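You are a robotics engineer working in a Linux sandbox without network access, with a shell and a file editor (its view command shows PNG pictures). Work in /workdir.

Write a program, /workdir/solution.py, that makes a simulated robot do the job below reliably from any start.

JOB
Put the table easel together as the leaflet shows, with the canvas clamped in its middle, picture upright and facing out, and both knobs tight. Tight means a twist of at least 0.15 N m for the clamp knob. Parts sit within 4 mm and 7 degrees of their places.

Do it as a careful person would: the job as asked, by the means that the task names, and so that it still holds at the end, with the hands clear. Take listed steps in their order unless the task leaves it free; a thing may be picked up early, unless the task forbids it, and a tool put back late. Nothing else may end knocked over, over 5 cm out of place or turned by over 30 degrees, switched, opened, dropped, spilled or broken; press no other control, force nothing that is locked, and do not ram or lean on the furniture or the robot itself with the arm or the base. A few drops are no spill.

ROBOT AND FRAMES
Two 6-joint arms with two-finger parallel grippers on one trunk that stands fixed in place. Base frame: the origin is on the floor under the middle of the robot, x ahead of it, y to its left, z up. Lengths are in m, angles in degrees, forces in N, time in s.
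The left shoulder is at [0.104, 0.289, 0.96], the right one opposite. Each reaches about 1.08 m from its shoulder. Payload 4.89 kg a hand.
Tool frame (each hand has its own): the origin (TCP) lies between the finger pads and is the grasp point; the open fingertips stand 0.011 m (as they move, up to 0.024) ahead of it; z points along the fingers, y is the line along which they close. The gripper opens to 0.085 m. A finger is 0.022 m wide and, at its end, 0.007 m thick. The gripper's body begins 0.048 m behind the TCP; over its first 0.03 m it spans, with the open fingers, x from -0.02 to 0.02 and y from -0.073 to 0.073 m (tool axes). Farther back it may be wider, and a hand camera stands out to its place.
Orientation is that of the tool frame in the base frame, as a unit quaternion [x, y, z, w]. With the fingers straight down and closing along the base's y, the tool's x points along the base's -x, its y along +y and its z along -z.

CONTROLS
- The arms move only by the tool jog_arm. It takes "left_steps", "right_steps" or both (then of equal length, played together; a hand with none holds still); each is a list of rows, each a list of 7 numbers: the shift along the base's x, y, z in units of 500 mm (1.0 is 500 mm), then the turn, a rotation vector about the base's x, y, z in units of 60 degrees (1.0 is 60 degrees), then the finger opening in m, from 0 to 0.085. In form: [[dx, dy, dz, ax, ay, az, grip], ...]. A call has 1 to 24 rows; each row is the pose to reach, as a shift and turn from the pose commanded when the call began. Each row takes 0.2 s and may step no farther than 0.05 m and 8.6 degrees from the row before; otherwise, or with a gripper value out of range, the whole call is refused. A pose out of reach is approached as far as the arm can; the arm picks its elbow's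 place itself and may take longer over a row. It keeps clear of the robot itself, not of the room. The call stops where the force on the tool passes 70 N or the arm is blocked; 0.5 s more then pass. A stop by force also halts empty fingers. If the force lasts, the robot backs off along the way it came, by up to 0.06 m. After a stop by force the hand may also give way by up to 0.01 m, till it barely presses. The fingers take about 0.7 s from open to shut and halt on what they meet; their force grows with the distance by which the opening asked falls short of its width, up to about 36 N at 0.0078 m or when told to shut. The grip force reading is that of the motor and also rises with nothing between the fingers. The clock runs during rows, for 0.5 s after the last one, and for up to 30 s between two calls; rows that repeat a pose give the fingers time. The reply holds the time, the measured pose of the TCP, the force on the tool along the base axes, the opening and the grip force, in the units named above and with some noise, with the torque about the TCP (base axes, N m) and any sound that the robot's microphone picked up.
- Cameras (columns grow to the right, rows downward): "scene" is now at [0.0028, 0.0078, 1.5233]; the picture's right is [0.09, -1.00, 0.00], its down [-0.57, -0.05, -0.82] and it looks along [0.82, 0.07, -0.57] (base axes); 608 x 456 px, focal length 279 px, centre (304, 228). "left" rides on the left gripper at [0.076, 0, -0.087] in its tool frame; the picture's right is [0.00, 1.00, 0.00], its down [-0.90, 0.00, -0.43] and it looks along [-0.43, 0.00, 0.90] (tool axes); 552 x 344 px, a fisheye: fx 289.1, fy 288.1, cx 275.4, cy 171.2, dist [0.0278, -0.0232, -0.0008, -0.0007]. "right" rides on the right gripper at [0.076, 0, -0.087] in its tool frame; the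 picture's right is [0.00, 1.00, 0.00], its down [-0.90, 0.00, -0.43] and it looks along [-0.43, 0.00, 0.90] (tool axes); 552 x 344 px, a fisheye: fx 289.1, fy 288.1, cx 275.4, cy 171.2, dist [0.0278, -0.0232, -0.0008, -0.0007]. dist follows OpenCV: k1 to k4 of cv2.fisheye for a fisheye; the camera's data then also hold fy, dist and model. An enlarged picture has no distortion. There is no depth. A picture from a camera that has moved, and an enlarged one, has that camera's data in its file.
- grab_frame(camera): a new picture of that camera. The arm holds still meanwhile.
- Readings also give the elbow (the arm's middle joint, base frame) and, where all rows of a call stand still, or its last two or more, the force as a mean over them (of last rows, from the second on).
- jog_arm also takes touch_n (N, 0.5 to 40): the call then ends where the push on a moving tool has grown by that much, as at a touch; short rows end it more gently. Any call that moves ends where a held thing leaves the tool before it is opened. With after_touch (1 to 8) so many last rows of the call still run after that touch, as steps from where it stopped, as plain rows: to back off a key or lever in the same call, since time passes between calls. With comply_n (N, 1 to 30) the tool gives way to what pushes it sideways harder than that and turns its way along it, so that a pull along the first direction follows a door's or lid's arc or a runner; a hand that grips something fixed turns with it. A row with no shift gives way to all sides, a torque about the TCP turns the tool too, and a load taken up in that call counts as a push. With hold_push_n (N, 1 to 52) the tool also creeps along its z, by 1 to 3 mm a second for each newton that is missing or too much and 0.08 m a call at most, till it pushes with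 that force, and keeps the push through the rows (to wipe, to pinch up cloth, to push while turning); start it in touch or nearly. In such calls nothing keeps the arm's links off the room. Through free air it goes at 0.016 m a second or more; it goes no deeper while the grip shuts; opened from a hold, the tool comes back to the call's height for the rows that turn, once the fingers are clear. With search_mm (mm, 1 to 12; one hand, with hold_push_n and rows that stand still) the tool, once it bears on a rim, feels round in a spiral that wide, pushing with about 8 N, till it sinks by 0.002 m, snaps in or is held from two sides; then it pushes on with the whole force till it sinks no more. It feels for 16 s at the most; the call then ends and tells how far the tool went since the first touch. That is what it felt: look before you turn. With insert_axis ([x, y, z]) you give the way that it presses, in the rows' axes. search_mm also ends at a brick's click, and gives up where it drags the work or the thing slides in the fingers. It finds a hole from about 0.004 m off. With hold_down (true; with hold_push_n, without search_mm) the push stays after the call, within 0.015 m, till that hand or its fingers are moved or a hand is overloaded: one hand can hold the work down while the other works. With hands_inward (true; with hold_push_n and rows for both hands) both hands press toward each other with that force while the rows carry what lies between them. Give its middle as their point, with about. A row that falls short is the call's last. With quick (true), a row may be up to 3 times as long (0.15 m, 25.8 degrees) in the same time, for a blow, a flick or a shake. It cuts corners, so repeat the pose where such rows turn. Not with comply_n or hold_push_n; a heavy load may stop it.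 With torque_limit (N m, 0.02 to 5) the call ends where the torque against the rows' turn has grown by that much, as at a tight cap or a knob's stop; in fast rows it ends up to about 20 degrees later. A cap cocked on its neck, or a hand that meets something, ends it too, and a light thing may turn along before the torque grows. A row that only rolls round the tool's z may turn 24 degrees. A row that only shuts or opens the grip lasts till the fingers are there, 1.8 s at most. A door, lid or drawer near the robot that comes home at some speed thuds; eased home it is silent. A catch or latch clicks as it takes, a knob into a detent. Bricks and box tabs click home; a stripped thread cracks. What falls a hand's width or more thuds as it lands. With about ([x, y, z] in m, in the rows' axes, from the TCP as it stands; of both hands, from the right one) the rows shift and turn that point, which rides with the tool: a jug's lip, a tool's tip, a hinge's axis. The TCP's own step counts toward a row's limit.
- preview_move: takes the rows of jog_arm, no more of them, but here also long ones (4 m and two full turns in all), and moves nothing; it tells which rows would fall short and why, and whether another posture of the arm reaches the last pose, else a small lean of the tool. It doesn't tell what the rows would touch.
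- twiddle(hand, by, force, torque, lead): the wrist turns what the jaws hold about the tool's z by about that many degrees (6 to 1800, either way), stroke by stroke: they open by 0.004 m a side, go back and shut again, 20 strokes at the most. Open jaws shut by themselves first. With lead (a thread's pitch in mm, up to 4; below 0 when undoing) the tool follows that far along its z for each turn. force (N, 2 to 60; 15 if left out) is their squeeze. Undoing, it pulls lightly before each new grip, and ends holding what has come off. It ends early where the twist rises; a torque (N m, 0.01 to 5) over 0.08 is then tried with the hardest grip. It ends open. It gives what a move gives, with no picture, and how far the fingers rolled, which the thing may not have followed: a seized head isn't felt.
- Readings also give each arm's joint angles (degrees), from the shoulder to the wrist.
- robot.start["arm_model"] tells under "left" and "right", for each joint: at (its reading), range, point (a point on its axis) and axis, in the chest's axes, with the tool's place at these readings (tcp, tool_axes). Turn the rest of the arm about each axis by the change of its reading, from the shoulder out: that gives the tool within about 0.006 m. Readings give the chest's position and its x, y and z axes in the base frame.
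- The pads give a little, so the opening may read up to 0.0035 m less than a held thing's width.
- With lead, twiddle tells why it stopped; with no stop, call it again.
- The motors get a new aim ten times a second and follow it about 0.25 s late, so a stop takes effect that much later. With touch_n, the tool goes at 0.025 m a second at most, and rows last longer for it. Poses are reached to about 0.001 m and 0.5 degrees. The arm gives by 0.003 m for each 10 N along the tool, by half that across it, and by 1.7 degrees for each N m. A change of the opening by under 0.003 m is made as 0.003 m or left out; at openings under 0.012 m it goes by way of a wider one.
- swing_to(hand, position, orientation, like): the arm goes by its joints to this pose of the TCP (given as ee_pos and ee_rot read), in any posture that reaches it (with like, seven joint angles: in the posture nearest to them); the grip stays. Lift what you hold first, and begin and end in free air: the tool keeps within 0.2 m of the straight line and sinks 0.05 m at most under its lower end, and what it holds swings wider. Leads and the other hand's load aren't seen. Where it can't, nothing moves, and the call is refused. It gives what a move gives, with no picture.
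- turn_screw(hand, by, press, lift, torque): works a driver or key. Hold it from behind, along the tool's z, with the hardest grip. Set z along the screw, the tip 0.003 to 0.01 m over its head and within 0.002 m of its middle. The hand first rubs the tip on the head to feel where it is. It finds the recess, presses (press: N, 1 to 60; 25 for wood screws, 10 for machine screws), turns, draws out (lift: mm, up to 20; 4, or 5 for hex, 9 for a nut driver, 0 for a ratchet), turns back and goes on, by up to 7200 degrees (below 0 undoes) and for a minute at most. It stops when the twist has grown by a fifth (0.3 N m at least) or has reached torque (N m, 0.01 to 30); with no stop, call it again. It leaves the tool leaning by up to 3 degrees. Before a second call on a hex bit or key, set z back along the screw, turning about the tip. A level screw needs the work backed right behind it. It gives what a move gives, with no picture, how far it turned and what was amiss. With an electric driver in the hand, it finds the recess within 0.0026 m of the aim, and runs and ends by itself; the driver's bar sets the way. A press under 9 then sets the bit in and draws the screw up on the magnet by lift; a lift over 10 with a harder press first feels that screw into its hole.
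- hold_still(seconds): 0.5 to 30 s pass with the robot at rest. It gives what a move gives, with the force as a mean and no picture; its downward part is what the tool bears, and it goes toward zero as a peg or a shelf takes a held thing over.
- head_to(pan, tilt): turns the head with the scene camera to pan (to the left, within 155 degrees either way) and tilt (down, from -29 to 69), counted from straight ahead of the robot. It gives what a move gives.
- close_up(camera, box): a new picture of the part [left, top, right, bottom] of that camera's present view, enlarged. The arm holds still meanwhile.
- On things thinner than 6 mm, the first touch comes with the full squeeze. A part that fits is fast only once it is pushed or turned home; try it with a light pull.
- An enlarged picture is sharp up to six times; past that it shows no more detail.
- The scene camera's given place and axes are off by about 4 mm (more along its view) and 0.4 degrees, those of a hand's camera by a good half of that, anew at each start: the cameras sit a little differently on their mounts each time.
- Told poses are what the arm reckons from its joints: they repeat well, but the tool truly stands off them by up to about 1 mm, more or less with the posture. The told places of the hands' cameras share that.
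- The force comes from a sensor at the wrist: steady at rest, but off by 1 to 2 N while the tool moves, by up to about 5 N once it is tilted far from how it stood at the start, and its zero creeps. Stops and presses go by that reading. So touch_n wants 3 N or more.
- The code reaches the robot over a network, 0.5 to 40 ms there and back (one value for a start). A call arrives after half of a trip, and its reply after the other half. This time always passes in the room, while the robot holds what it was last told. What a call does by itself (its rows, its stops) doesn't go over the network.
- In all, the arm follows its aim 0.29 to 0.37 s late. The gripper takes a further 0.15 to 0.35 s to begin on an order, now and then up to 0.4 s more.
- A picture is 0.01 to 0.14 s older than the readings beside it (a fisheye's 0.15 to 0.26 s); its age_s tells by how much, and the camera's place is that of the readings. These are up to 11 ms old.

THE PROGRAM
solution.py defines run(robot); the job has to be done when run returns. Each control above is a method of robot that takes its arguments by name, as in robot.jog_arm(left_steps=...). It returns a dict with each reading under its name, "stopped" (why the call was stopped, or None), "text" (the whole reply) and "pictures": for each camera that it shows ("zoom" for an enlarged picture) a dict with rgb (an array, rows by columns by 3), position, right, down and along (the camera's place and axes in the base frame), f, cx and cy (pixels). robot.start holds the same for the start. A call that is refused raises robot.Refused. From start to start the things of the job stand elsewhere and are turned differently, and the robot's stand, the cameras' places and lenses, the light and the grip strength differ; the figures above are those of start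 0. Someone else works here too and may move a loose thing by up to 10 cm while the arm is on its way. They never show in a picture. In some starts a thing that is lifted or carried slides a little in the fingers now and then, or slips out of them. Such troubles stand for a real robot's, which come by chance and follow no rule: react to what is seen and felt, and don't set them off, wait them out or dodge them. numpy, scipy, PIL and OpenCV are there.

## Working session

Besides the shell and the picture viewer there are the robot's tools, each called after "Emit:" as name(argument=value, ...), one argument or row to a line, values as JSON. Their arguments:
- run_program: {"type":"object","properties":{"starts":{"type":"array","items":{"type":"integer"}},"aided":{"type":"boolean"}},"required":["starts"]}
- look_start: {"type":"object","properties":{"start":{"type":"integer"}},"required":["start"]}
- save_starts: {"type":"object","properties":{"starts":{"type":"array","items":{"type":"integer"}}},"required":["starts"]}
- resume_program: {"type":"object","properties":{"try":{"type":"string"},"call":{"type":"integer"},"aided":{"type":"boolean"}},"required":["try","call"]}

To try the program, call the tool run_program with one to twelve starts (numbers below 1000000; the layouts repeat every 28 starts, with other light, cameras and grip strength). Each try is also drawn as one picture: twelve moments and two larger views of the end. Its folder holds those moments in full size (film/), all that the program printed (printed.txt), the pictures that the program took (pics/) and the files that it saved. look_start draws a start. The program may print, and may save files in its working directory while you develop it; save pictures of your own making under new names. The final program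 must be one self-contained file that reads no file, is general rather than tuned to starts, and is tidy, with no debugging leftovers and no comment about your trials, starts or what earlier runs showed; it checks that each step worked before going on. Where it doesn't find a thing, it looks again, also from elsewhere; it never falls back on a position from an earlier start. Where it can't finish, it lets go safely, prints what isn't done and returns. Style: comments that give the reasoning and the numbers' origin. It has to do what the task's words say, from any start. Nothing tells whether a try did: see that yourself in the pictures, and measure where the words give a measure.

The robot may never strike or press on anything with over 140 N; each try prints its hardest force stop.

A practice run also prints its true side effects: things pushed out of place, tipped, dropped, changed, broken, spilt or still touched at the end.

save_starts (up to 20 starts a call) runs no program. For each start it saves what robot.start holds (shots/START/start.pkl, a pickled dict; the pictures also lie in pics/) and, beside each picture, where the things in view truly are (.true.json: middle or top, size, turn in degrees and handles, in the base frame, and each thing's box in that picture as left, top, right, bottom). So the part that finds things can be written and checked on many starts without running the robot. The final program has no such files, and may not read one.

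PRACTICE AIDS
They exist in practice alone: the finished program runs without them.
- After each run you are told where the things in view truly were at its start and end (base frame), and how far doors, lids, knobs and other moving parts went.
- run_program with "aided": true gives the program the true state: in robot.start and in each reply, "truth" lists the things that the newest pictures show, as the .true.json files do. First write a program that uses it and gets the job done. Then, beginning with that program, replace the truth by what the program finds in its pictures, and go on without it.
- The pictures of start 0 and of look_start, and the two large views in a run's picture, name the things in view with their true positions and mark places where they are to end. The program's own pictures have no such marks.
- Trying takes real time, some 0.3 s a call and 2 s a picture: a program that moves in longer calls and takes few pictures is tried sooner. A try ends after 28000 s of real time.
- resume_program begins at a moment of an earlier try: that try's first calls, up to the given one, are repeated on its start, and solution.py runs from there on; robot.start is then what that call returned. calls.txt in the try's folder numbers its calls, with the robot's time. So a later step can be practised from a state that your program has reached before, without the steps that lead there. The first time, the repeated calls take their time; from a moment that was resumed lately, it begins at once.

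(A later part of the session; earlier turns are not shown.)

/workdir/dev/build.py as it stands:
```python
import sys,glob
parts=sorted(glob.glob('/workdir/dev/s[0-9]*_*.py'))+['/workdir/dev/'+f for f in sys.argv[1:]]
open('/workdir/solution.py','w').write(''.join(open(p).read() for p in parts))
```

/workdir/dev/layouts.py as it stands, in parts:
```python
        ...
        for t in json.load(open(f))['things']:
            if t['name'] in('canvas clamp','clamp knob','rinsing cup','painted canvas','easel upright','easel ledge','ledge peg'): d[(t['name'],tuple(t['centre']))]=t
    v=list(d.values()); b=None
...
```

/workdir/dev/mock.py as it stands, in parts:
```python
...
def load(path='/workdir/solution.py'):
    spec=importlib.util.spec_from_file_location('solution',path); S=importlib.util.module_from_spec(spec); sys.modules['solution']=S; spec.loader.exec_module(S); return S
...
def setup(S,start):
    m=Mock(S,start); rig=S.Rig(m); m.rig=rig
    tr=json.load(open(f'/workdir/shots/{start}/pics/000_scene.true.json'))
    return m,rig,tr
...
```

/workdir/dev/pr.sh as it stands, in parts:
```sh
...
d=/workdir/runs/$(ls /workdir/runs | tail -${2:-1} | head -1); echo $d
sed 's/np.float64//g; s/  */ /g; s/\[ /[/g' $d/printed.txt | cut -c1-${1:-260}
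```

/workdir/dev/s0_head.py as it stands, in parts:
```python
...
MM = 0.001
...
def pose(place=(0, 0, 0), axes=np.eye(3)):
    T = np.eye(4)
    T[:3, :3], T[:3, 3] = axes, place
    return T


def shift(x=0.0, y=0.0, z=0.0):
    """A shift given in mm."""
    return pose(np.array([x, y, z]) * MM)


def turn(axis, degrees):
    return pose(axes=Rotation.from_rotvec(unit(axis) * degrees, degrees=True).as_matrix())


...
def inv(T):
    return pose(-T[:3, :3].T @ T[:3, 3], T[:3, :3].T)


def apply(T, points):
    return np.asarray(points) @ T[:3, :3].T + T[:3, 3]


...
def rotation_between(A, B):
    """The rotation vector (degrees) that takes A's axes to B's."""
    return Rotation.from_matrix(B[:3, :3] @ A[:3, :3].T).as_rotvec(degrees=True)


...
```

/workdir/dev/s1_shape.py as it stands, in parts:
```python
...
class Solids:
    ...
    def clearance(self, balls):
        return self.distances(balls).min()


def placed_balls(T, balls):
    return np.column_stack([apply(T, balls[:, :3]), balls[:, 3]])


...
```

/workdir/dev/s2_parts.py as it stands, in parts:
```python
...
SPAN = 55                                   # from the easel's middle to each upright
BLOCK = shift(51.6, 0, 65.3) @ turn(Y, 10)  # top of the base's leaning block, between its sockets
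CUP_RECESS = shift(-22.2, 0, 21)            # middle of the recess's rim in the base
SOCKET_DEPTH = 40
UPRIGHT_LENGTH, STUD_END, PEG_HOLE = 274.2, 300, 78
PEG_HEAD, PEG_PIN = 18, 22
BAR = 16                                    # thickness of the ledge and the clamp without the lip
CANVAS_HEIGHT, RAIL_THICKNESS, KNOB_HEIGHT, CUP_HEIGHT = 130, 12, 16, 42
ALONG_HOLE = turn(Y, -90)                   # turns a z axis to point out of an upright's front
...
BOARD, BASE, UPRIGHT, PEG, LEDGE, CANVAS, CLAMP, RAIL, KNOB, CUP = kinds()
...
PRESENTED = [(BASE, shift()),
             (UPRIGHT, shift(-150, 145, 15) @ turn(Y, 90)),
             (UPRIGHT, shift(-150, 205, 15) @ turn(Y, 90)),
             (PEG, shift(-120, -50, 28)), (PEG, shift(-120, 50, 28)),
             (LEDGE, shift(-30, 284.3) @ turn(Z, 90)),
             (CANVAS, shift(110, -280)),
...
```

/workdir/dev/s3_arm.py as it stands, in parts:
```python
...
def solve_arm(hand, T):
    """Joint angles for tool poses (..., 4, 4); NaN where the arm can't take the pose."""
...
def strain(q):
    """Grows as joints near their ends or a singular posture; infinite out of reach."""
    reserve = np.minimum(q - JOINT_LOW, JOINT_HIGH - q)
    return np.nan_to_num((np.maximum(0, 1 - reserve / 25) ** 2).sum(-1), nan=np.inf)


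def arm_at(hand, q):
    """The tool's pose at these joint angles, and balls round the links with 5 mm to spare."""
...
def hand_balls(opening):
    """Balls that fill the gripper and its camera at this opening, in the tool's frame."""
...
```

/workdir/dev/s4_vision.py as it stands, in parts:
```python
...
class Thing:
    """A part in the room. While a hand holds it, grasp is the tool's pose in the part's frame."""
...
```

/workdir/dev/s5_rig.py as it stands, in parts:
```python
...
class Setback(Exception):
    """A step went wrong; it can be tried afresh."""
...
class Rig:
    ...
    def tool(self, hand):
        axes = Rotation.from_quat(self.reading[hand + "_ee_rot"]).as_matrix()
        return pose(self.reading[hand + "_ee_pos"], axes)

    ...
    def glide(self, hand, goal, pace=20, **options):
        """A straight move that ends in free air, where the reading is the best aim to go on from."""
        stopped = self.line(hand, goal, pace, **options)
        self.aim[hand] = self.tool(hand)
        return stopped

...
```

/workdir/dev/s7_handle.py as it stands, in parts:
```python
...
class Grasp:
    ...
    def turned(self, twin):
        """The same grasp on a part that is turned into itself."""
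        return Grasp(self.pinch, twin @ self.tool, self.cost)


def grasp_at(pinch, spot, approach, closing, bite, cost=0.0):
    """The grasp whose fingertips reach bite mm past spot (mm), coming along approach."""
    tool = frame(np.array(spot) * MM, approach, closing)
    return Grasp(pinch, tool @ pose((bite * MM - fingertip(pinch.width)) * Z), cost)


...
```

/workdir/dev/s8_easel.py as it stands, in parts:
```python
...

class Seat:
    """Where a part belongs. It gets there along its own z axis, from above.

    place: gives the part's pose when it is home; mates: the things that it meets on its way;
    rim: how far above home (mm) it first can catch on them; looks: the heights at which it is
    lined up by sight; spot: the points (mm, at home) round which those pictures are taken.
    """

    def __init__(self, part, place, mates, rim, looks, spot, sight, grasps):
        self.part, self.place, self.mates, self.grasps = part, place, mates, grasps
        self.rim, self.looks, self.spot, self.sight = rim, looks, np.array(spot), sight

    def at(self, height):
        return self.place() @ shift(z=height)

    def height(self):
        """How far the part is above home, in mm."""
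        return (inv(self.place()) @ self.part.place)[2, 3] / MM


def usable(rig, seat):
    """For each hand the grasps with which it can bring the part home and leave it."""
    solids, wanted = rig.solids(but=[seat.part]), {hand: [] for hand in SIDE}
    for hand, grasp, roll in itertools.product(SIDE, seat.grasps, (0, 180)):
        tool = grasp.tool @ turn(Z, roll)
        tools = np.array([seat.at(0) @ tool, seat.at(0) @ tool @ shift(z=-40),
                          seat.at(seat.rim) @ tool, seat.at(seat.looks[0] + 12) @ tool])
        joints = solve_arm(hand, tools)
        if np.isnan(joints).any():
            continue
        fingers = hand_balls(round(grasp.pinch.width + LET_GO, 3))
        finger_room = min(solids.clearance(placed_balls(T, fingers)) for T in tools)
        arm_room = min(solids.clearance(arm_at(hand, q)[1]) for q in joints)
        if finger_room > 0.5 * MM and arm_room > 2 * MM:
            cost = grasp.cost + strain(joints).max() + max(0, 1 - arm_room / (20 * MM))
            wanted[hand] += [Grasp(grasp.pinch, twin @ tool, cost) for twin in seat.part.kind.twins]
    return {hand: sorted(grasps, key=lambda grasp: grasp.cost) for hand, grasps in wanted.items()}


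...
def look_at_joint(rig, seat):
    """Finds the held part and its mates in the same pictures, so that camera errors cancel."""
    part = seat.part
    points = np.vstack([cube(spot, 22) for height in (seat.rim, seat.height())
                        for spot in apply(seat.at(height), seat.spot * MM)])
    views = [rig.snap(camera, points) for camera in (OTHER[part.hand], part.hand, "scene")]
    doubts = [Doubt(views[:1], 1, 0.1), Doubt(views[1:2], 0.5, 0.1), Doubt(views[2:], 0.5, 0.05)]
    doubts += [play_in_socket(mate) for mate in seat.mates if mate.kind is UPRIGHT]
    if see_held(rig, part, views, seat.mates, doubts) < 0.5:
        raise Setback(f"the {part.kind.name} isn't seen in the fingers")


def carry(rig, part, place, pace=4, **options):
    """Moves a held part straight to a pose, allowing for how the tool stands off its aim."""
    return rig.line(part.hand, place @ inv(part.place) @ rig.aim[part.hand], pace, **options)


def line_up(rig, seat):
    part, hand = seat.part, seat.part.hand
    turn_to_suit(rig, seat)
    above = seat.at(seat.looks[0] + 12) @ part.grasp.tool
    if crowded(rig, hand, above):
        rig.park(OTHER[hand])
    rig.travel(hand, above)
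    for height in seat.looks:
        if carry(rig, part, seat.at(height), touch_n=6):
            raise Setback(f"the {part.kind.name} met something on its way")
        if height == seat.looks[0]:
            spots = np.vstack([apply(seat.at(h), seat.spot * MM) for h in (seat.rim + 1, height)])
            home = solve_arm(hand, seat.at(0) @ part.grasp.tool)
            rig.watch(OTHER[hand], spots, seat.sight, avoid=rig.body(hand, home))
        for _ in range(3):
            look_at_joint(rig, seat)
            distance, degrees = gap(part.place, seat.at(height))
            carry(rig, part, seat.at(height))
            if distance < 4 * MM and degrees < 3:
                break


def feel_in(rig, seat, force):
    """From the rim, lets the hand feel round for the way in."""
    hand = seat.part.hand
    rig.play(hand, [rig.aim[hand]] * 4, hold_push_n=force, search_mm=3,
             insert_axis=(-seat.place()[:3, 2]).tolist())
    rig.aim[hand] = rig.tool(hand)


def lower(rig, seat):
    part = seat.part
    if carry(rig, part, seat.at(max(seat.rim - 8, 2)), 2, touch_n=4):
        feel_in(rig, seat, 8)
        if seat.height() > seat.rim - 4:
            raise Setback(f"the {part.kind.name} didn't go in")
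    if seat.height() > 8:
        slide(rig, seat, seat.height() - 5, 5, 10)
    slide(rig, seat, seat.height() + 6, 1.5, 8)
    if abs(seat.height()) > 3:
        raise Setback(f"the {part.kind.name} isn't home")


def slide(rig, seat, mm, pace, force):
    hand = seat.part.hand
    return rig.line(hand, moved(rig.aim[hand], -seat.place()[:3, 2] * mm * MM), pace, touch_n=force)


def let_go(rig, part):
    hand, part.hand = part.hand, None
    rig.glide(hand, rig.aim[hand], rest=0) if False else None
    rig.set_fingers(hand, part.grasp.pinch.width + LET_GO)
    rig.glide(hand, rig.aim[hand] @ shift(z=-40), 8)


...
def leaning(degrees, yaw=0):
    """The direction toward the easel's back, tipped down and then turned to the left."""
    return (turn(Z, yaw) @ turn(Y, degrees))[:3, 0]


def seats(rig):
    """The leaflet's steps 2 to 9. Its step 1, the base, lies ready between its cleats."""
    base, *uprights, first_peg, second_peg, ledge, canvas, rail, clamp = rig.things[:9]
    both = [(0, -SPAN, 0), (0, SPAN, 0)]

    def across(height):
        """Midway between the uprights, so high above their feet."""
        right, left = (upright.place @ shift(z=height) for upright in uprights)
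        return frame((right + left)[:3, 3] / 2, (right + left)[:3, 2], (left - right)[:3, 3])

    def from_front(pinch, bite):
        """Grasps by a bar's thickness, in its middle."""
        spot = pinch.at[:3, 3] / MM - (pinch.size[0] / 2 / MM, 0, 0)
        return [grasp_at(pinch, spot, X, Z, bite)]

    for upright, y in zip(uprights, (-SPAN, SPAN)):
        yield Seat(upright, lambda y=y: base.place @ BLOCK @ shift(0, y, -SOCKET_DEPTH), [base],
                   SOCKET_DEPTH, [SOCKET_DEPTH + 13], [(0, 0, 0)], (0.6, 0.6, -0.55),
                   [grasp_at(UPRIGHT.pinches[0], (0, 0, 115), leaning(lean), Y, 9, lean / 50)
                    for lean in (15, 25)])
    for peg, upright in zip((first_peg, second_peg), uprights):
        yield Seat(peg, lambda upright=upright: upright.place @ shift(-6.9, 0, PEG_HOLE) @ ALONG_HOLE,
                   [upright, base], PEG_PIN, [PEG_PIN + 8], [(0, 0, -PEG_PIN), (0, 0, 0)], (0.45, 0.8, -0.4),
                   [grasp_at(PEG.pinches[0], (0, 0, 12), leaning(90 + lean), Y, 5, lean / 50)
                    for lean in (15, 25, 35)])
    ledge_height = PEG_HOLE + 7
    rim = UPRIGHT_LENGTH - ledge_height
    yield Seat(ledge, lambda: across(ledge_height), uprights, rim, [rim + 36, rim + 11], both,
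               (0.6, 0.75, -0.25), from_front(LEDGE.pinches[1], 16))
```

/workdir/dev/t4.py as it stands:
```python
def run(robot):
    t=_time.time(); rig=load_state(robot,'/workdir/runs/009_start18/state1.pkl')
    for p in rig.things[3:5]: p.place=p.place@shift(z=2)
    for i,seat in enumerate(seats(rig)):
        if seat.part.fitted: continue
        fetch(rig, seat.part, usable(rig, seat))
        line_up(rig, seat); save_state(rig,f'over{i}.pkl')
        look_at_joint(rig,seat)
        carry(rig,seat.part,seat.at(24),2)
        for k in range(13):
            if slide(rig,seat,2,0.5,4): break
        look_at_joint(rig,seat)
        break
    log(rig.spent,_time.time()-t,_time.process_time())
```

View /workdir/runs/010_start18/film.png

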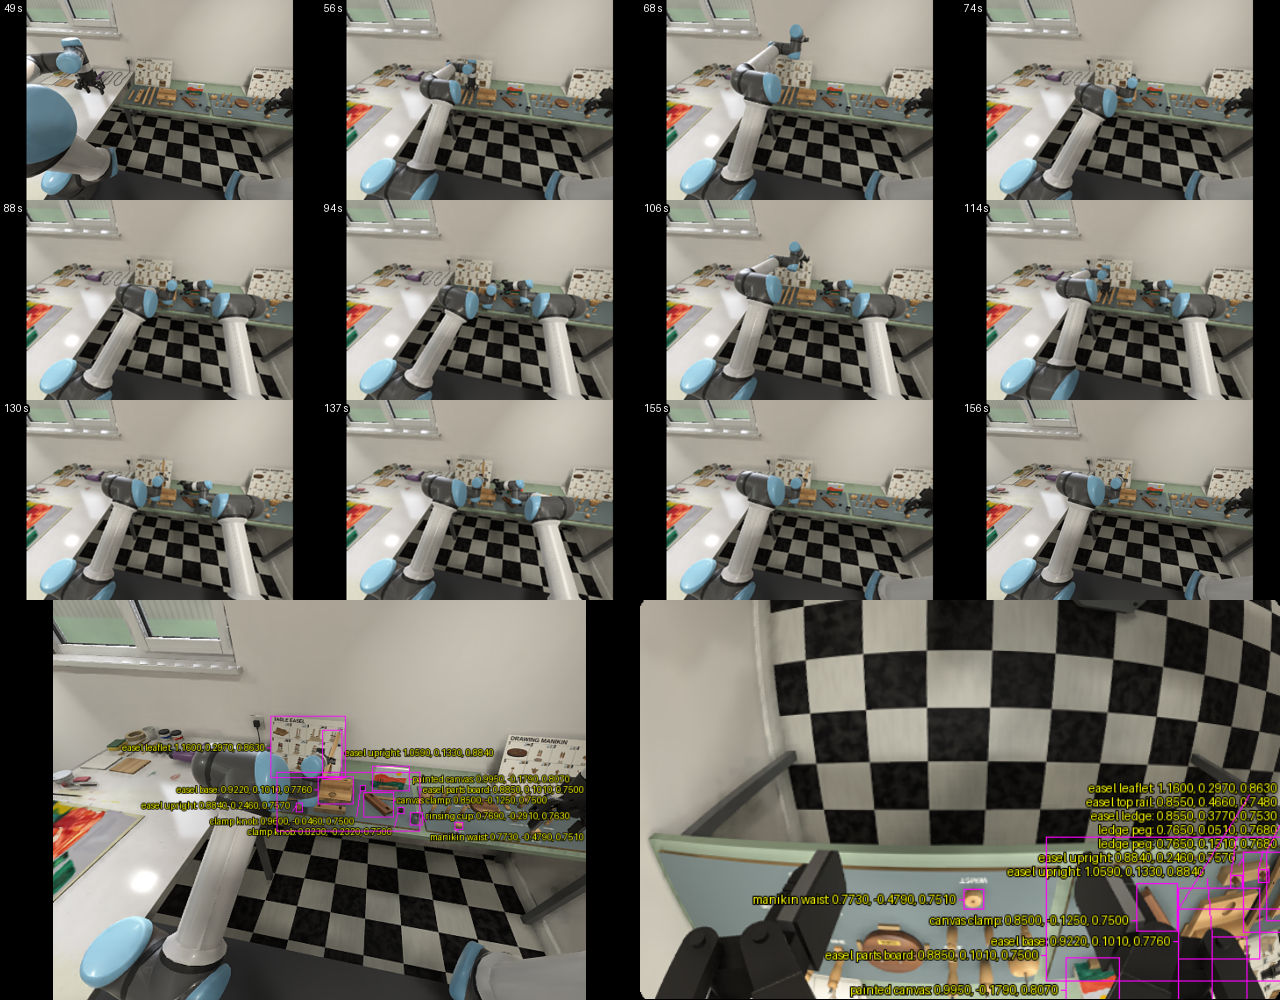

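```bash
cd /workdir/dev && python3 - <<'E'
import json,glob,collections
c=collections.Counter()
for f in glob.glob('/workdir/shots/*/pics/000_scene.true.json'):
    for t in json.load(open(f))['things']:
        if t['name'] in('painted canvas','easel ledge','easel upright','easel top rail','easel base','ledge peg'): c[(t['name'],t['yaw'],t['tilt'],tuple(t['size']))]+=1
for k,v in c.items(): print(k,v)
s=open('s8_easel.py').read()
a=s.index('class Seat:'); b=s.index('def usable')
s=s[:a]+'''class Seat:
    """Where a part belongs. It gets there along its own z axis, from above.

    place: gives the part's pose when it is home; mates: the things that it meets on its way;
    rim: how far above home (mm) it first can catch on them; looks: the heights at which it is
    lined up by sight; spots: the points of it (mm) that those pictures are to show, seen about
    along sight; slant: how far it keeps to the front for each mm above the rim; push: the force
    (N) that the easel bears on the way in.
    """

    def __init__(self, part, place, mates, grasps, rim, looks, spots, sight, slant=0, push=8):
        self.part, self.place, self.mates, self.grasps = part, place, mates, grasps
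        self.rim, self.looks, self.spots, self.sight = rim, looks, np.array(spots) * MM, sight
        self.slant, self.push = slant, push

    def at(self, height):
        return self.place() @ shift(-self.slant * max(0, height - self.rim - 3), 0, height)

    def height(self):
        """How far the part is above home, in mm."""
        return (inv(self.place()) @ self.part.place)[2, 3] / MM


'''+s[b:]
s=s.replace("apply(seat.at(height), seat.spot * MM)","apply(seat.at(height), seat.spots)").replace("apply(seat.at(h), seat.spot * MM)","apply(seat.at(h), seat.spots)")
a=s.index('def lower'); b=s.index('def slide')
s=s[:a]+'''def lower(rig, seat):
    part = seat.part
    carry(rig, part, seat.at(seat.rim + 3), 3, touch_n=4, rest=1)
    if slide(rig, seat, min(8, seat.height() - 1), 0.7, 3.5):
        if seat.push >= 8:
            feel_in(rig, seat, 8)
        if seat.height() > seat.rim - 3:
            raise Setback(f"the {part.kind.name} didn't go in")
    if seat.height() > 6:
        slide(rig, seat, seat.height() - 4, 5 if seat.push >= 8 else 1.5, seat.push)
    slide(rig, seat, seat.height() + 4, 0.7, min(5, seat.push))
    if abs(seat.height()) > 3:
        raise Setback(f"the {part.kind.name} isn't home")


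'''+s[b:]
s=s.replace("    rig.glide(hand, rig.aim[hand], rest=0) if False else None\n","")
a=s.index('    for upright, y in zip(uprights, (-SPAN, SPAN)):')
s=s[:a]+'''    for upright, y in zip(uprights, (-SPAN, SPAN)):
        yield Seat(upright, lambda y=y: base.place @ BLOCK @ shift(0, y, -SOCKET_DEPTH), [base],
                   [grasp_at(UPRIGHT.pinches[0], (0, 0, 115), leaning(lean), Y, 9, lean / 50)
                    for lean in (15, 25)],
                   SOCKET_DEPTH, [SOCKET_DEPTH + 13], [(0, 0, 0)], (0.6, 0.6, -0.55))
    for peg, upright in zip(pegs, uprights):
        yield Seat(peg, lambda upright=upright: upright.place @ shift(-6.9, 0, PEG_HOLE) @ ALONG_HOLE,
                   [upright, base],
                   [grasp_at(PEG.pinches[0], (0, 0, 12), leaning(90 + lean), Y, 5, lean / 50)
                    for lean in (15, 25, 35)],
                   PEG_PIN, [PEG_PIN + 8], [(0, 0, -PEG_PIN), (0, 0, 0)], (0.45, 0.8, -0.4), push=3.5)
    ledge_height, from_side = PEG_HOLE + 7, (0.6, 0.75, -0.25)
    rim = UPRIGHT_LENGTH - ledge_height
    yield Seat(ledge, lambda: across(ledge_height), uprights, from_front(LEDGE.pinches[1], 16),
               rim, [rim + 36, rim + 11], both, from_side)
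    yield Seat(canvas, lambda: ledge.place @ shift(-16.3, 0, BAR), [ledge, *uprights],
               [grasp_at(CANVAS.pinches[0], (0, 80 * side, 80), leaning(lean, -90 * side), X, bite)
                for side in (1, -1) for lean, bite in ((5, 10), (20, 8), (35, 6))],
               7, [7 + 15], [(0, -80, 0), (0, 80, 0), (0, 0, 60)], (0.9, 0.3, -0.4), slant=1)
    clamp_height = ledge_height + BAR + CANVAS_HEIGHT
    rim = UPRIGHT_LENGTH - clamp_height
    yield Seat(clamp, lambda: across(clamp_height), uprights, from_front(CLAMP.pinches[1], 8),
               rim, [rim + 36, rim + 11], both, from_side)
    rim = STUD_END - UPRIGHT_LENGTH
    yield Seat(rail, lambda: across(UPRIGHT_LENGTH), uprights, from_front(RAIL.pinches[1], 18),
               rim, [rim + 10], both, from_side)
    for knob, upright in zip(knobs, uprights):
        yield Seat(knob, lambda upright=upright: upright.place @ shift(z=UPRIGHT_LENGTH + RAIL_THICKNESS),
                   [upright, rail],
                   [grasp_at(KNOB.pinches[0], (0, 0, 15), leaning(lean), Y, 8, lean / 100)
                    .turned(turn(Z, yaw)) for lean in (15, 35, 50) for yaw in (0,)],
                   rim - RAIL_THICKNESS, [rim - RAIL_THICKNESS + 10], [(0, 0, 0)], (0.45, 0.85, 0))
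    yield Seat(cup, lambda: base.place @ CUP_RECESS @ shift(z=-RECESS_DEPTH), [base],
               [grasp_at(CUP.pinches[0], (0, 0, 28), leaning(lean), Y, 8, (90 - lean) / 100)
                for lean in (90, 70, 50, 35)],
               RECESS_DEPTH, [RECESS_DEPTH + 12], [(0, 0, 0)], (0.5, 0.7, -0.5))
'''
s=s.replace("    base, *uprights, first_peg, second_peg, ledge, canvas, rail, clamp = rig.things[:9]\n",
"""    uprights, pegs, knobs = ([t for t in rig.things if t.kind is kind] for kind in (UPRIGHT, PEG, KNOB))
    base, ledge, canvas, clamp, rail, cup = (next(t for t in rig.things if t.kind is kind)
                                             for kind in (BASE, LEDGE, CANVAS, CLAMP, RAIL, CUP))
""")
open('s8_easel.py','w').write(s)
s=open('s2_parts.py').read()
s=s.replace("SOCKET_DEPTH = 40","SOCKET_DEPTH, RECESS_DEPTH = 40, 8")
open('s2_parts.py','w').write(s)
E
python3 build.py dbg.py t3.py t4.py; time python3 m1.py -v 18 2>&1 | sed 's/np.float64//g' | cut -c1-200 | grep -v 'carry\|joint\|see_\|slide'
```

```text
('easel upright', -90.0, 90, (0.022, 0.014, 0.3)) 56
('ledge peg', -90.0, 0, (0.014, 0.014, 0.04)) 56
('easel ledge', 0.0, 0, (0.2, 0.049, 0.023)) 28
('painted canvas', -90.0, 0, (0.16, 0.016, 0.13)) 28
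('easel top rail', 0.0, 0, (0.15, 0.022, 0.012)) 28
('easel base', -90.0, 0, (0.19, 0.177, 0.069)) 5
[5s c2] == usable upright {'left': [0.3, 0.5, 1.35], 'right': [0.3, 0.5, 1.09, 1.12]} 0.1s
[5s c2] pick ('left', (0.0218), '[-14.66   0.   118.93] r[  0. 105.   0.]', array([0., 0., 1.])) 0.0s
[15s c7] take True left 0.0218 0.1 [-0.  0.  0.] r[0. 0. 0.]
[45s c20] == usable upright {'left': [0.3, 0.5], 'right': []} 0.0s
[45s c20] pick ('left', (0.0218), '[-14.66   0.   118.93] r[  0. 105.   0.]', array([0., 0., 1.])) 0.0s
[63s c31] take True left 0.0218 0.1 [-0.  0.  0.] r[0. 0. 0.]
[90s c46] == usable peg {'left': [0.3, 0.5, 0.7, 1.31, 1.37], 'right': [0.3, 0.5, 0.7, 1.04, 1.07, 1.09]} 0.1s
[90s c46] pick ('left', 0.014, '[-4.36 -2.52 30.78] r[-168.77  -45.22  -22.22]', array([0., 0., 1.])) 0.1s
[111s c57] take True left 0.014 0.1 [ 0. -0.  0.] r[0. 0. 0.]
[140s c70] == usable peg {'left': [0.3, 0.5, 0.7], 'right': [0.7, 0.76, 1.06, 1.24, 1.26, 1.44]} 0.1s
[140s c70] pick ('left', 0.014, '[-4.36 -2.52 30.78] r[-168.77  -45.22  -22.22]', array([0., 0., 1.])) 0.1s
[152s c76] take True left 0.014 0.1 [ 0. -0.  0.] r[0. 0. 0.]
[182s c91] == usable ledge {'left': [0.43, 0.43], 'right': [1.45, 1.45]} 0.0s
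[182s c91] pick ('left', (0.04859999999999996), '[ -8.2  -46.5   25.25] r[-127.28 -127.28   -0.  ]', array([0., 0., 1.])) 6.1s
[196s c100] take True left 0.04859999999999996 0.1 [0. 0. 0.] r[0. 0. 0.]
[230s c116] take True right 0.023000000000000045 0.0 [ 0.  0. -0.] r[ 0. -0.  0.]
[232s c118] handed to right [-89.44 -59.24  87.39] r[19.61 -0.05 -9.12]
[273s c135] == usable canvas {'left': [], 'right': []} 0.0s
[273s c135] pick None 8.6s
[273s c135] FAIL 18 canvas Setback('no grasp for the canvas')
Traceback (most recent call last):
  File "/workdir/dev/m1.py", line 15, in <module>
    t1=time.process_time(); S.put_in(rig,seat)
                            ~~~~~~~~^^^^^^^^^^
  File "/workdir/solution.py", line 1437, in put_in
    fetch(rig, seat.part, usable(rig, seat))
    ~~~~~^^^^^^^^^^^^^^^^^^^^^^^^^^^^^^^^^^^
  File "/workdir/solution.py", line 1285, in fetch
    pick_up(rig, part, wanted)
    ~~~~~~~^^^^^^^^^^^^^^^^^^^
  File "/workdir/solution.py", line 1210, in pick_up
    raise Setback(f"no grasp for the {part.kind.name}")
solution.Setback: no grasp for the canvas
real	0m38.054s
user	0m36.468s
sys	0m0.485s
```

```bash
cd /workdir/dev && cat > q3.py <<'E'
from mock import *
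S=load(); S.SAVE=False; from solution import *
for bx,by in ((.885,.101),(.885,.201),(.785,.101),(.785,.201)):
    m,rig,_=setup(S,18); B=pose((bx,by,.742)); rig.board.place=B; rig.things=[Thing(k,B@at) for k,at in PRESENTED]+[Thing(CLAMP,B@shift(0,-200,7)),Thing(KNOB,B@shift(-100,-200)),Thing(KNOB,B@shift(-100,-300)),Thing(CUP,B@shift(-100,-380))]
    for seat in seats(rig):
        if seat.part.kind is CANVAS: break
        seat.part.place=seat.place()
    solids=rig.solids(but=[seat.part]); print(bx,by)
    for hand,side in (('left',1),('right',-1)):
      for lean,bite in((5,10),(20,8),(35,6),(50,4)):
        for z in (40,80,115):
          for roll in(0,180):
            g=grasp_at(CANVAS.pinches[0],(0,80*side,z),leaning(lean,-90*side),X,bite); tool=g.tool@turn(Z,roll)
            tools=np.array([seat.at(0)@tool,seat.at(0)@tool@shift(z=-40),seat.at(34)@tool]); q=solve_arm(hand,tools)
            if np.isnan(q).any(): continue
            print(' ',hand,lean,z,roll,q[0].round(0),strain(q).max().round(2),[round(1000*solids.clearance(placed_balls(T,hand_balls(.024))),1) for T in tools],round(1000*min(solids.clearance(arm_at(hand,x)[1]) for x in q)))
E
python3 q3.py | sed 's/np.float64//g'
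```

```text
0.885 0.101
  right 20 40 0 [  4.  79.  19.  99.  20. 102.] 1.09 [(3.5), (37.1), (15.1)] 97
  right 20 40 180 [  4.  79.  19.  99.  20. -78.] 1.09 [(3.5), (37.1), (15.1)] 97
0.885 0.201
0.785 0.101
  left 5 40 0 [ -11.   60.   52.   45.   13. -148.] 0.93 [(3.6), (27.5), (15.1)] 112
  left 5 40 180 [-11.  60.  52.  45.  13.  32.] 0.93 [(3.6), (27.5), (15.1)] 112
  left 5 80 0 [ -11.   59.   48.   40.   13. -148.] 0.94 [(3.6), (43.5), (15.1)] 134
  left 5 80 180 [-11.  59.  48.  40.  13.  32.] 0.94 [(3.6), (43.5), (15.1)] 134
  left 5 115 0 [ -11.   58.   44.   35.   13. -148.] 0.95 [(3.6), (43.5), (15.1)] 145
  left 5 115 180 [-11.  58.  44.  35.  13.  32.] 0.94 [(3.6), (43.5), (15.1)] 145
  left 20 40 0 [ -10.   53.   61.   81.   24. -115.] 0.28 [(3.5), (37.1), (15.1)] 130
  left 20 40 180 [-10.  53.  61.  81.  24.  65.] 0.28 [(3.5), (37.1), (15.1)] 130
  left 20 80 0 [ -10.   52.   57.   76.   24. -115.] 0.28 [(3.5), (41.1), (15.1)] 137
  left 20 80 180 [-10.  52.  57.  76.  24.  65.] 0.28 [(3.5), (41.1), (15.1)] 137
  left 20 115 0 [ -10.   51.   53.   72.   24. -115.] 0.28 [(3.5), (41.1), (15.1)] 137
  left 20 115 180 [-10.  51.  53.  72.  24.  65.] 0.28 [(3.5), (41.1), (15.1)] 137
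  left 35 40 0 [  -8.   51.   59.   90.   37. -103.] 0.0 [(3.6), (36.4), (15.1)] 117
  left 35 40 180 [-8. 51. 59. 90. 37. 77.] 0.0 [(3.6), (36.4), (15.1)] 117
  left 35 80 0 [  -8.   50.   54.   85.   37. -103.] 0.0 [(3.6), (36.4), (15.1)] 117
  left 35 80 180 [-8. 50. 54. 85. 37. 77.] 0.0 [(3.6), (36.4), (15.1)] 117
  left 35 115 0 [  -8.   50.   50.   80.   37. -103.] 0.0 [(3.6), (36.4), (15.1)] 123
  left 35 115 180 [-8. 50. 50. 80. 37. 77.] 0.0 [(3.6), (36.4), (15.1)] 123
  left 50 40 0 [ -5.  51.  54.  91.  51. -96.] 0.0 [(3.8), (29.5), (15.2)] 87
  left 50 40 180 [-5. 51. 54. 91. 51. 84.] 0.0 [(3.8), (29.5), (15.2)] 87
  left 50 80 0 [ -4.  50.  48.  85.  51. -96.] 0.0 [(3.8), (29.5), (15.2)] 95
  left 50 80 180 [-4. 50. 48. 85. 51. 84.] 0.0 [(3.8), (29.5), (15.2)] 95
  left 50 115 0 [ -4.  51.  43.  80.  51. -96.] 0.0 [(3.8), (29.5), (15.2)] 106
  left 50 115 180 [-4. 51. 43. 80. 51. 84.] 0.0 [(3.8), (29.5), (15.2)] 106
  right 20 40 0 [  5.  59.  60. 122.  20. 104.] 0.48 [(3.5), (37.1), (15.1)] 94
  right 20 40 180 [  5.  59.  60. 122.  20. -76.] 0.48 [(3.5), (37.1), (15.1)] 94
  right 20 80 0 [  5.  57.  57. 117.  20. 103.] 0.48 [(3.5), (41.1), (15.1)] 131
  right 20 80 180 [  5.  57.  57. 117.  20. -77.] 0.48 [(3.5), (41.1), (15.1)] 131
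  right 20 115 0 [  5.  56.  54. 112.  20. 103.] 0.48 [(3.5), (41.1), (15.1)] 137
  right 20 115 180 [  5.  56.  54. 112.  20. -77.] 0.48 [(3.5), (41.1), (15.1)] 137
  right 35 40 0 [  7.  57.  53. 109.  34. 102.] 0.01 [(3.6), (36.4), (15.1)] 117
  right 35 40 180 [  7.  57.  53. 109.  34. -78.] 0.01 [(3.6), (36.4), (15.1)] 117
  right 35 80 0 [  7.  56.  49. 104.  34. 101.] 0.01 [(3.6), (36.4), (15.1)] 117
  right 35 80 180 [  7.  56.  49. 104.  34. -79.] 0.01 [(3.6), (36.4), (15.1)] 117
  right 35 115 0 [  6.  56.  44.  99.  34. 101.] 0.01 [(3.6), (36.4), (15.1)] 123
  right 35 115 180 [  6.  56.  44.  99.  34. -79.] 0.01 [(3.6), (36.4), (15.1)] 123
  right 50 40 0 [ 10.  58.  42.  99.  49. 102.] 0.0 [(3.8), (29.5), (15.2)] 87
  right 50 40 180 [ 10.  58.  42.  99.  49. -78.] 0.0 [(3.8), (29.5), (15.2)] 87
  right 50 80 0 [  9.  59.  36.  93.  49. 102.] 0.04 [(3.8), (29.5), (15.2)] 95
  right 50 80 180 [  9.  59.  36.  93.  49. -78.] 0.04 [(3.8), (29.5), (15.2)] 95
  right 50 115 0 [  9.  60.  28.  86.  49. 102.] 0.33 [(3.8), (29.5), (15.2)] 106
  right 50 115 180 [  9.  60.  28.  86.  49. -78.] 0.33 [(3.8), (29.5), (15.2)] 106
0.785 0.201
  left 5 40 0 [ -18.   64.   44.   33.   20. -156.] 0.64 [(3.6), (27.5), (15.1)] 112
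  left 5 40 180 [-18.  64.  44.  33.  20.  24.] 0.48 [(3.6), (27.5), (15.1)] 112
  left 5 80 0 [ -18.   63.   40.   28.   20. -156.] 0.64 [(3.6), (43.5), (15.1)] 134
  left 5 80 180 [-18.  63.  40.  28.  20.  24.] 0.49 [(3.6), (43.5), (15.1)] 134
  left 5 115 0 [ -18.   63.   35.   23.   19. -156.] 0.7 [(3.6), (43.5), (15.1)] 145
  left 5 115 180 [-18.  63.  35.  23.  19.  24.] 0.51 [(3.6), (43.5), (15.1)] 145
  left 20 40 0 [ -17.   55.   55.   65.   28. -128.] 0.12 [(3.5), (37.1), (15.1)] 130
  left 20 40 180 [-17.  55.  55.  65.  28.  52.] 0.12 [(3.5), (37.1), (15.1)] 130
  left 20 80 0 [ -17.   54.   50.   60.   28. -127.] 0.12 [(3.5), (41.1), (15.1)] 137
  left 20 80 180 [-17.  54.  50.  60.  28.  53.] 0.12 [(3.5), (41.1), (15.1)] 137
  left 20 115 0 [ -17.   54.   46.   56.   28. -127.] 0.13 [(3.5), (41.1), (15.1)] 137
  left 20 115 180 [-17.  54.  46.  56.  28.  53.] 0.13 [(3.5), (41.1), (15.1)] 137
  left 35 40 0 [ -15.   52.   56.   79.   40. -113.] 0.0 [(3.6), (36.4), (15.1)] 117
  left 35 40 180 [-15.  52.  56.  79.  40.  67.] 0.0 [(3.6), (36.4), (15.1)] 117
  left 35 80 0 [ -15.   51.   51.   74.   40. -113.] 0.0 [(3.6), (36.4), (15.1)] 117
  left 35 80 180 [-15.  51.  51.  74.  40.  67.] 0.0 [(3.6), (36.4), (15.1)] 117
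  left 35 115 0 [ -15.   51.   46.   69.   40. -113.] 0.0 [(3.6), (36.4), (15.1)] 123
  left 35 115 180 [-15.  51.  46.  69.  40.  67.] 0.0 [(3.6), (36.4), (15.1)] 123
  left 50 40 0 [ -12.   50.   53.   85.   53. -104.] 0.0 [(3.8), (29.5), (15.2)] 87
  left 50 40 180 [-12.  50.  53.  85.  53.  76.] 0.0 [(3.8), (29.5), (15.2)] 87
  left 50 80 0 [ -11.   50.   48.   79.   53. -104.] 0.0 [(3.8), (29.5), (15.2)] 95
  left 50 80 180 [-11.  50.  48.  79.  53.  76.] 0.0 [(3.8), (29.5), (15.2)] 95
  left 50 115 0 [ -11.   51.   41.   73.   53. -104.] 0.03 [(3.8), (29.5), (15.2)] 106
  left 50 115 180 [-11.  51.  41.  73.  53.  76.] 0.03 [(3.8), (29.5), (15.2)] 106
  right 20 40 0 [ 12.  66.  49. 136.  21. 123.] 0.44 [(3.5), (37.1), (15.1)] 63
  right 20 40 180 [ 12.  66.  49. 136.  21. -57.] 0.44 [(3.5), (37.1), (15.1)] 63
  right 20 80 0 [ 11.  65.  46. 132.  21. 123.] 0.44 [(3.5), (41.1), (15.1)] 99
  right 20 80 180 [ 11.  65.  46. 132.  21. -57.] 0.44 [(3.5), (41.1), (15.1)] 99
  right 20 115 0 [ 11.  64.  43. 127.  21. 123.] 0.44 [(3.5), (41.1), (15.1)] 132
  right 20 115 180 [ 11.  64.  43. 127.  21. -57.] 0.44 [(3.5), (41.1), (15.1)] 132
  right 35 40 0 [ 13.  64.  42. 115.  35. 113.] 0.01 [(3.6), (36.4), (15.1)] 117
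  right 35 40 180 [ 13.  64.  42. 115.  35. -67.] 0.01 [(3.6), (36.4), (15.1)] 117
  right 35 80 0 [ 13.  63.  37. 109.  35. 113.] 0.01 [(3.6), (36.4), (15.1)] 117
  right 35 80 180 [ 13.  63.  37. 109.  35. -67.] 0.01 [(3.6), (36.4), (15.1)] 117
  right 35 115 0 [ 13.  64.  31. 104.  35. 113.] 0.08 [(3.6), (36.4), (15.1)] 123
  right 35 115 180 [ 13.  64.  31. 104.  35. -67.] 0.08 [(3.6), (36.4), (15.1)] 123
  right 50 40 0 [ 16.  68.  25.  97.  49. 111.] 0.27 [(3.8), (29.5), (15.2)] 87
  right 50 40 180 [ 16.  68.  25.  97.  49. -69.] 0.27 [(3.8), (29.5), (15.2)] 87
```

```bash
cd /workdir/dev && python3 - <<'E'
s=open('s8_easel.py').read()
s=s.replace("""    def __init__(self, part, place, mates, grasps, rim, looks, spots, sight, slant=0, push=8):""",
"""    def __init__(self, part, place, mates, grasps, rim, looks, spots, sight, push=8, slant=0,
                 offset=np.eye(4)):""")
s=s.replace("self.slant, self.push = slant, push","self.push, self.slant, self.offset = push, slant, offset")
s=s.replace("return self.place() @ shift(-self.slant","return self.place() @ self.offset @ shift(-self.slant")
s=s.replace("return (inv(self.place()) @ self.part.place)[2, 3] / MM","return (inv(self.at(0)) @ self.part.place)[2, 3] / MM")
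s=s.replace("-seat.place()[:3, 2]","-seat.at(0)[:3, 2]")
a=s.index("    yield Seat(canvas,"); b=s.index("    clamp_height =")
s=s[:a]+'''    # Beside an upright, 14 mm of the canvas are free for the fingers. Where the arms don't reach
    # that far back, the canvas is stood on the ledge more upright and settles back by itself.
    by_edge = [grasp_at(CANVAS.pinches[0], (0, 80 * side, z), leaning(lean, -90 * side), X, bite, cost)
               for side in (1, -1) for z, cost in ((65, 0), (40, 0.2))
               for lean, bite in ((20, 9), (35, 7), (50, 5))]
    for tilt in (0, 5, 10):
        seat = Seat(canvas, lambda: ledge.place @ shift(-15.3, 0, BAR), [ledge, *uprights], by_edge,
                    7, [7 + 15], [(0, -80, 0), (0, 80, 0), (0, 0, 60)], (0.9, 0.3, -0.4), slant=1,
                    offset=shift(-8) @ turn(Y, -tilt) @ shift(8))
        if any(grasp.cost < 0.6 for grasp in usable(rig, seat)["left"]):
            break
    yield seat
'''+s[b:]
open('s8_easel.py','w').write(s)
E
python3 build.py dbg.py t3.py t4.py; cat > q4.py <<'E'
from mock import *
S=load(); S.SAVE=False; from solution import *
for bx,by in ((.885,.101),(.885,.201),(.835,.101),(.785,.101),(.785,.201)):
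    m,rig,_=setup(S,18); B=pose((bx,by,.742)); rig.board.place=B; rig.things=[Thing(k,B@at) for k,at in PRESENTED]+[Thing(CLAMP,B@shift(0,-200,7)),Thing(KNOB,B@shift(-100,-200)),Thing(KNOB,B@shift(-100,-300)),Thing(CUP,B@shift(-100,-380))]
    print(bx,by); lg=S.log
    for seat in seats(rig):
        S.log=lambda *a:None
        w=S.usable(rig,seat); print('  ',seat.part.kind.name,{h:[float(round(g.cost,2)) for g in w[h][::len(seat.part.kind.twins)]][:6] for h in w}, rotation_between(np.eye(4),seat.offset)[1].round())
        seat.part.place=seat.place()
E
python3 q4.py | sed 's/np.float64//g'
```

```text
0.885 0.101
   upright {'left': [0.3, 0.5, 1.35], 'right': [0.3, 0.5, 1.09, 1.12]} 0.0
   upright {'left': [0.3, 0.5], 'right': []} 0.0
   peg {'left': [0.3, 0.5, 0.7, 1.31, 1.37], 'right': [0.3, 0.5, 0.7, 1.04, 1.07, 1.09]} 0.0
   peg {'left': [0.3, 0.5, 0.7], 'right': [0.7, 0.76, 1.06, 1.24, 1.26, 1.44]} 0.0
   ledge {'left': [0.43, 0.43], 'right': [1.45, 1.45]} 0.0
   canvas {'left': [0.53, 0.53, 0.63, 0.63, 0.74, 0.74], 'right': [0.84, 0.84, 0.93, 0.93]} -5.0
   clamp {'left': [0.0, 0.0], 'right': [0.3, 0.3]} 0.0
   top rail {'left': [0.0, 0.0], 'right': []} 0.0
   knob {'left': [0.15, 0.51, 1.25], 'right': [0.38, 1.23]} 0.0
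   knob {'left': [0.15, 0.35, 1.17], 'right': []} 0.0
   cup {'left': [0.0, 0.2, 0.4, 0.55, 0.88, 1.16], 'right': [0.23, 0.33, 0.4, 0.55, 0.57, 0.89]} 0.0
0.885 0.201
   upright {'left': [0.3, 0.5], 'right': []} 0.0
   upright {'left': [0.3, 0.5], 'right': []} 0.0
   peg {'left': [0.3, 0.5, 0.7], 'right': [0.52, 0.62, 0.94, 1.0, 1.08, 1.19]} 0.0
   peg {'left': [0.3, 0.5, 0.7], 'right': []} 0.0
   ledge {'left': [0.03, 0.03], 'right': []} 0.0
   canvas {'left': [0.25, 0.25, 0.27, 0.27, 0.33, 0.33], 'right': []} -10.0
   clamp {'left': [0.0, 0.0], 'right': []} 0.0
   top rail {'left': [0.0, 0.0], 'right': []} 0.0
   knob {'left': [0.15, 0.35, 1.38], 'right': []} 0.0
   knob {'left': [0.15, 0.35, 0.54], 'right': []} 0.0
   cup {'left': [0.0, 0.2, 0.4, 0.55], 'right': [0.75, 0.75, 0.79, 0.92]} 0.0
0.835 0.101
   upright {'left': [0.3, 0.5, 1.29], 'right': [0.3, 0.5, 1.03, 1.06]} 0.0
   upright {'left': [0.3, 0.5], 'right': [0.35, 0.59, 0.88, 0.89]} 0.0
   peg {'left': [0.3, 0.5, 0.7, 1.25, 1.26, 1.3], 'right': [0.3, 0.5, 0.7, 0.98, 1.01, 1.03]} 0.0
   peg {'left': [0.3, 0.5, 0.7], 'right': [0.3, 0.5, 0.7, 0.75, 0.78, 0.83]} 0.0
   ledge {'left': [0.49, 0.49], 'right': []} 0.0
   canvas {'left': [0.03, 0.03, 0.2, 0.2, 0.3, 0.3], 'right': [0.14, 0.14, 0.25, 0.25, 0.48, 0.48]} 0.0
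   clamp {'left': [0.0, 0.0], 'right': [0.0, 0.0]} 0.0
   top rail {'left': [0.0, 0.0], 'right': [0.04, 0.04]} 0.0
   knob {'left': [0.15, 0.35, 0.96, 1.04, 1.53], 'right': [0.15, 0.55, 0.94, 0.96]} 0.0
   knob {'left': [0.15, 0.35, 0.5], 'right': []} 0.0
   cup {'left': [0.0, 0.2, 0.4, 0.55, 0.82, 1.1], 'right': [0.2, 0.27, 0.4, 0.52, 0.55, 0.83]} 0.0
0.785 0.101
   upright {'left': [0.3, 0.5, 1.23, 1.25], 'right': [0.3, 0.5, 0.96, 1.0]} 0.0
   upright {'left': [0.3, 0.5], 'right': [0.3, 0.5, 0.74, 0.76]} 0.0
   peg {'left': [0.3, 0.5, 0.7, 1.18, 1.19, 1.24], 'right': [0.3, 0.5, 0.7, 0.91, 0.94, 0.97]} 0.0
   peg {'left': [0.3, 0.5, 0.7], 'right': [0.3, 0.5, 0.69, 0.7, 0.71, 0.79]} 0.0
   ledge {'left': [0.59, 0.59], 'right': []} 0.0
   canvas {'left': [0.0, 0.0, 0.0, 0.0, 0.2, 0.2], 'right': [0.01, 0.01, 0.01, 0.01, 0.2, 0.2]} 0.0
   clamp {'left': [0.0, 0.0], 'right': [0.0, 0.0]} 0.0
   top rail {'left': [0.0, 0.0], 'right': [0.0, 0.0]} 0.0
   knob {'left': [0.15, 0.35, 0.5, 0.98, 1.01, 1.13], 'right': [0.15, 0.35, 0.7, 0.88, 1.08, 1.33]} 0.0
   knob {'left': [0.15, 0.35, 0.5], 'right': [0.2, 0.7]} 0.0
   cup {'left': [0.0, 0.2, 0.4, 0.55, 0.76, 1.03], 'right': [0.0, 0.2, 0.24, 0.4, 0.48, 0.55]} 0.0
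0.785 0.201
   upright {'left': [0.3, 0.5], 'right': [0.3, 0.5, 0.75, 0.78]} 0.0
   upright {'left': [0.3, 0.5], 'right': []} 0.0
   peg {'left': [0.3, 0.5, 0.7, 1.66], 'right': [0.3, 0.5, 0.7, 0.71, 0.73, 0.8]} 0.0
   peg {'left': [0.3, 0.5, 0.7], 'right': [0.71, 0.71, 0.78, 0.96, 1.08, 1.09]} 0.0
   ledge {'left': [0.28, 0.28], 'right': []} 0.0
   canvas {'left': [0.0, 0.0, 0.0, 0.0, 0.13, 0.13], 'right': [0.01, 0.01, 0.21, 0.21, 0.44, 0.44]} 0.0
   clamp {'left': [0.0, 0.0], 'right': [0.19, 0.19]} 0.0
   top rail {'left': [0.0, 0.0], 'right': []} 0.0
   knob {'left': [0.15, 0.35, 0.5, 1.45], 'right': [0.16, 0.68]} 0.0
   knob {'left': [0.15, 0.35, 0.5], 'right': []} 0.0
   cup {'left': [0.0, 0.2, 0.4, 0.55], 'right': [0.2, 0.2, 0.4, 0.4, 0.55, 0.62]} 0.0
```

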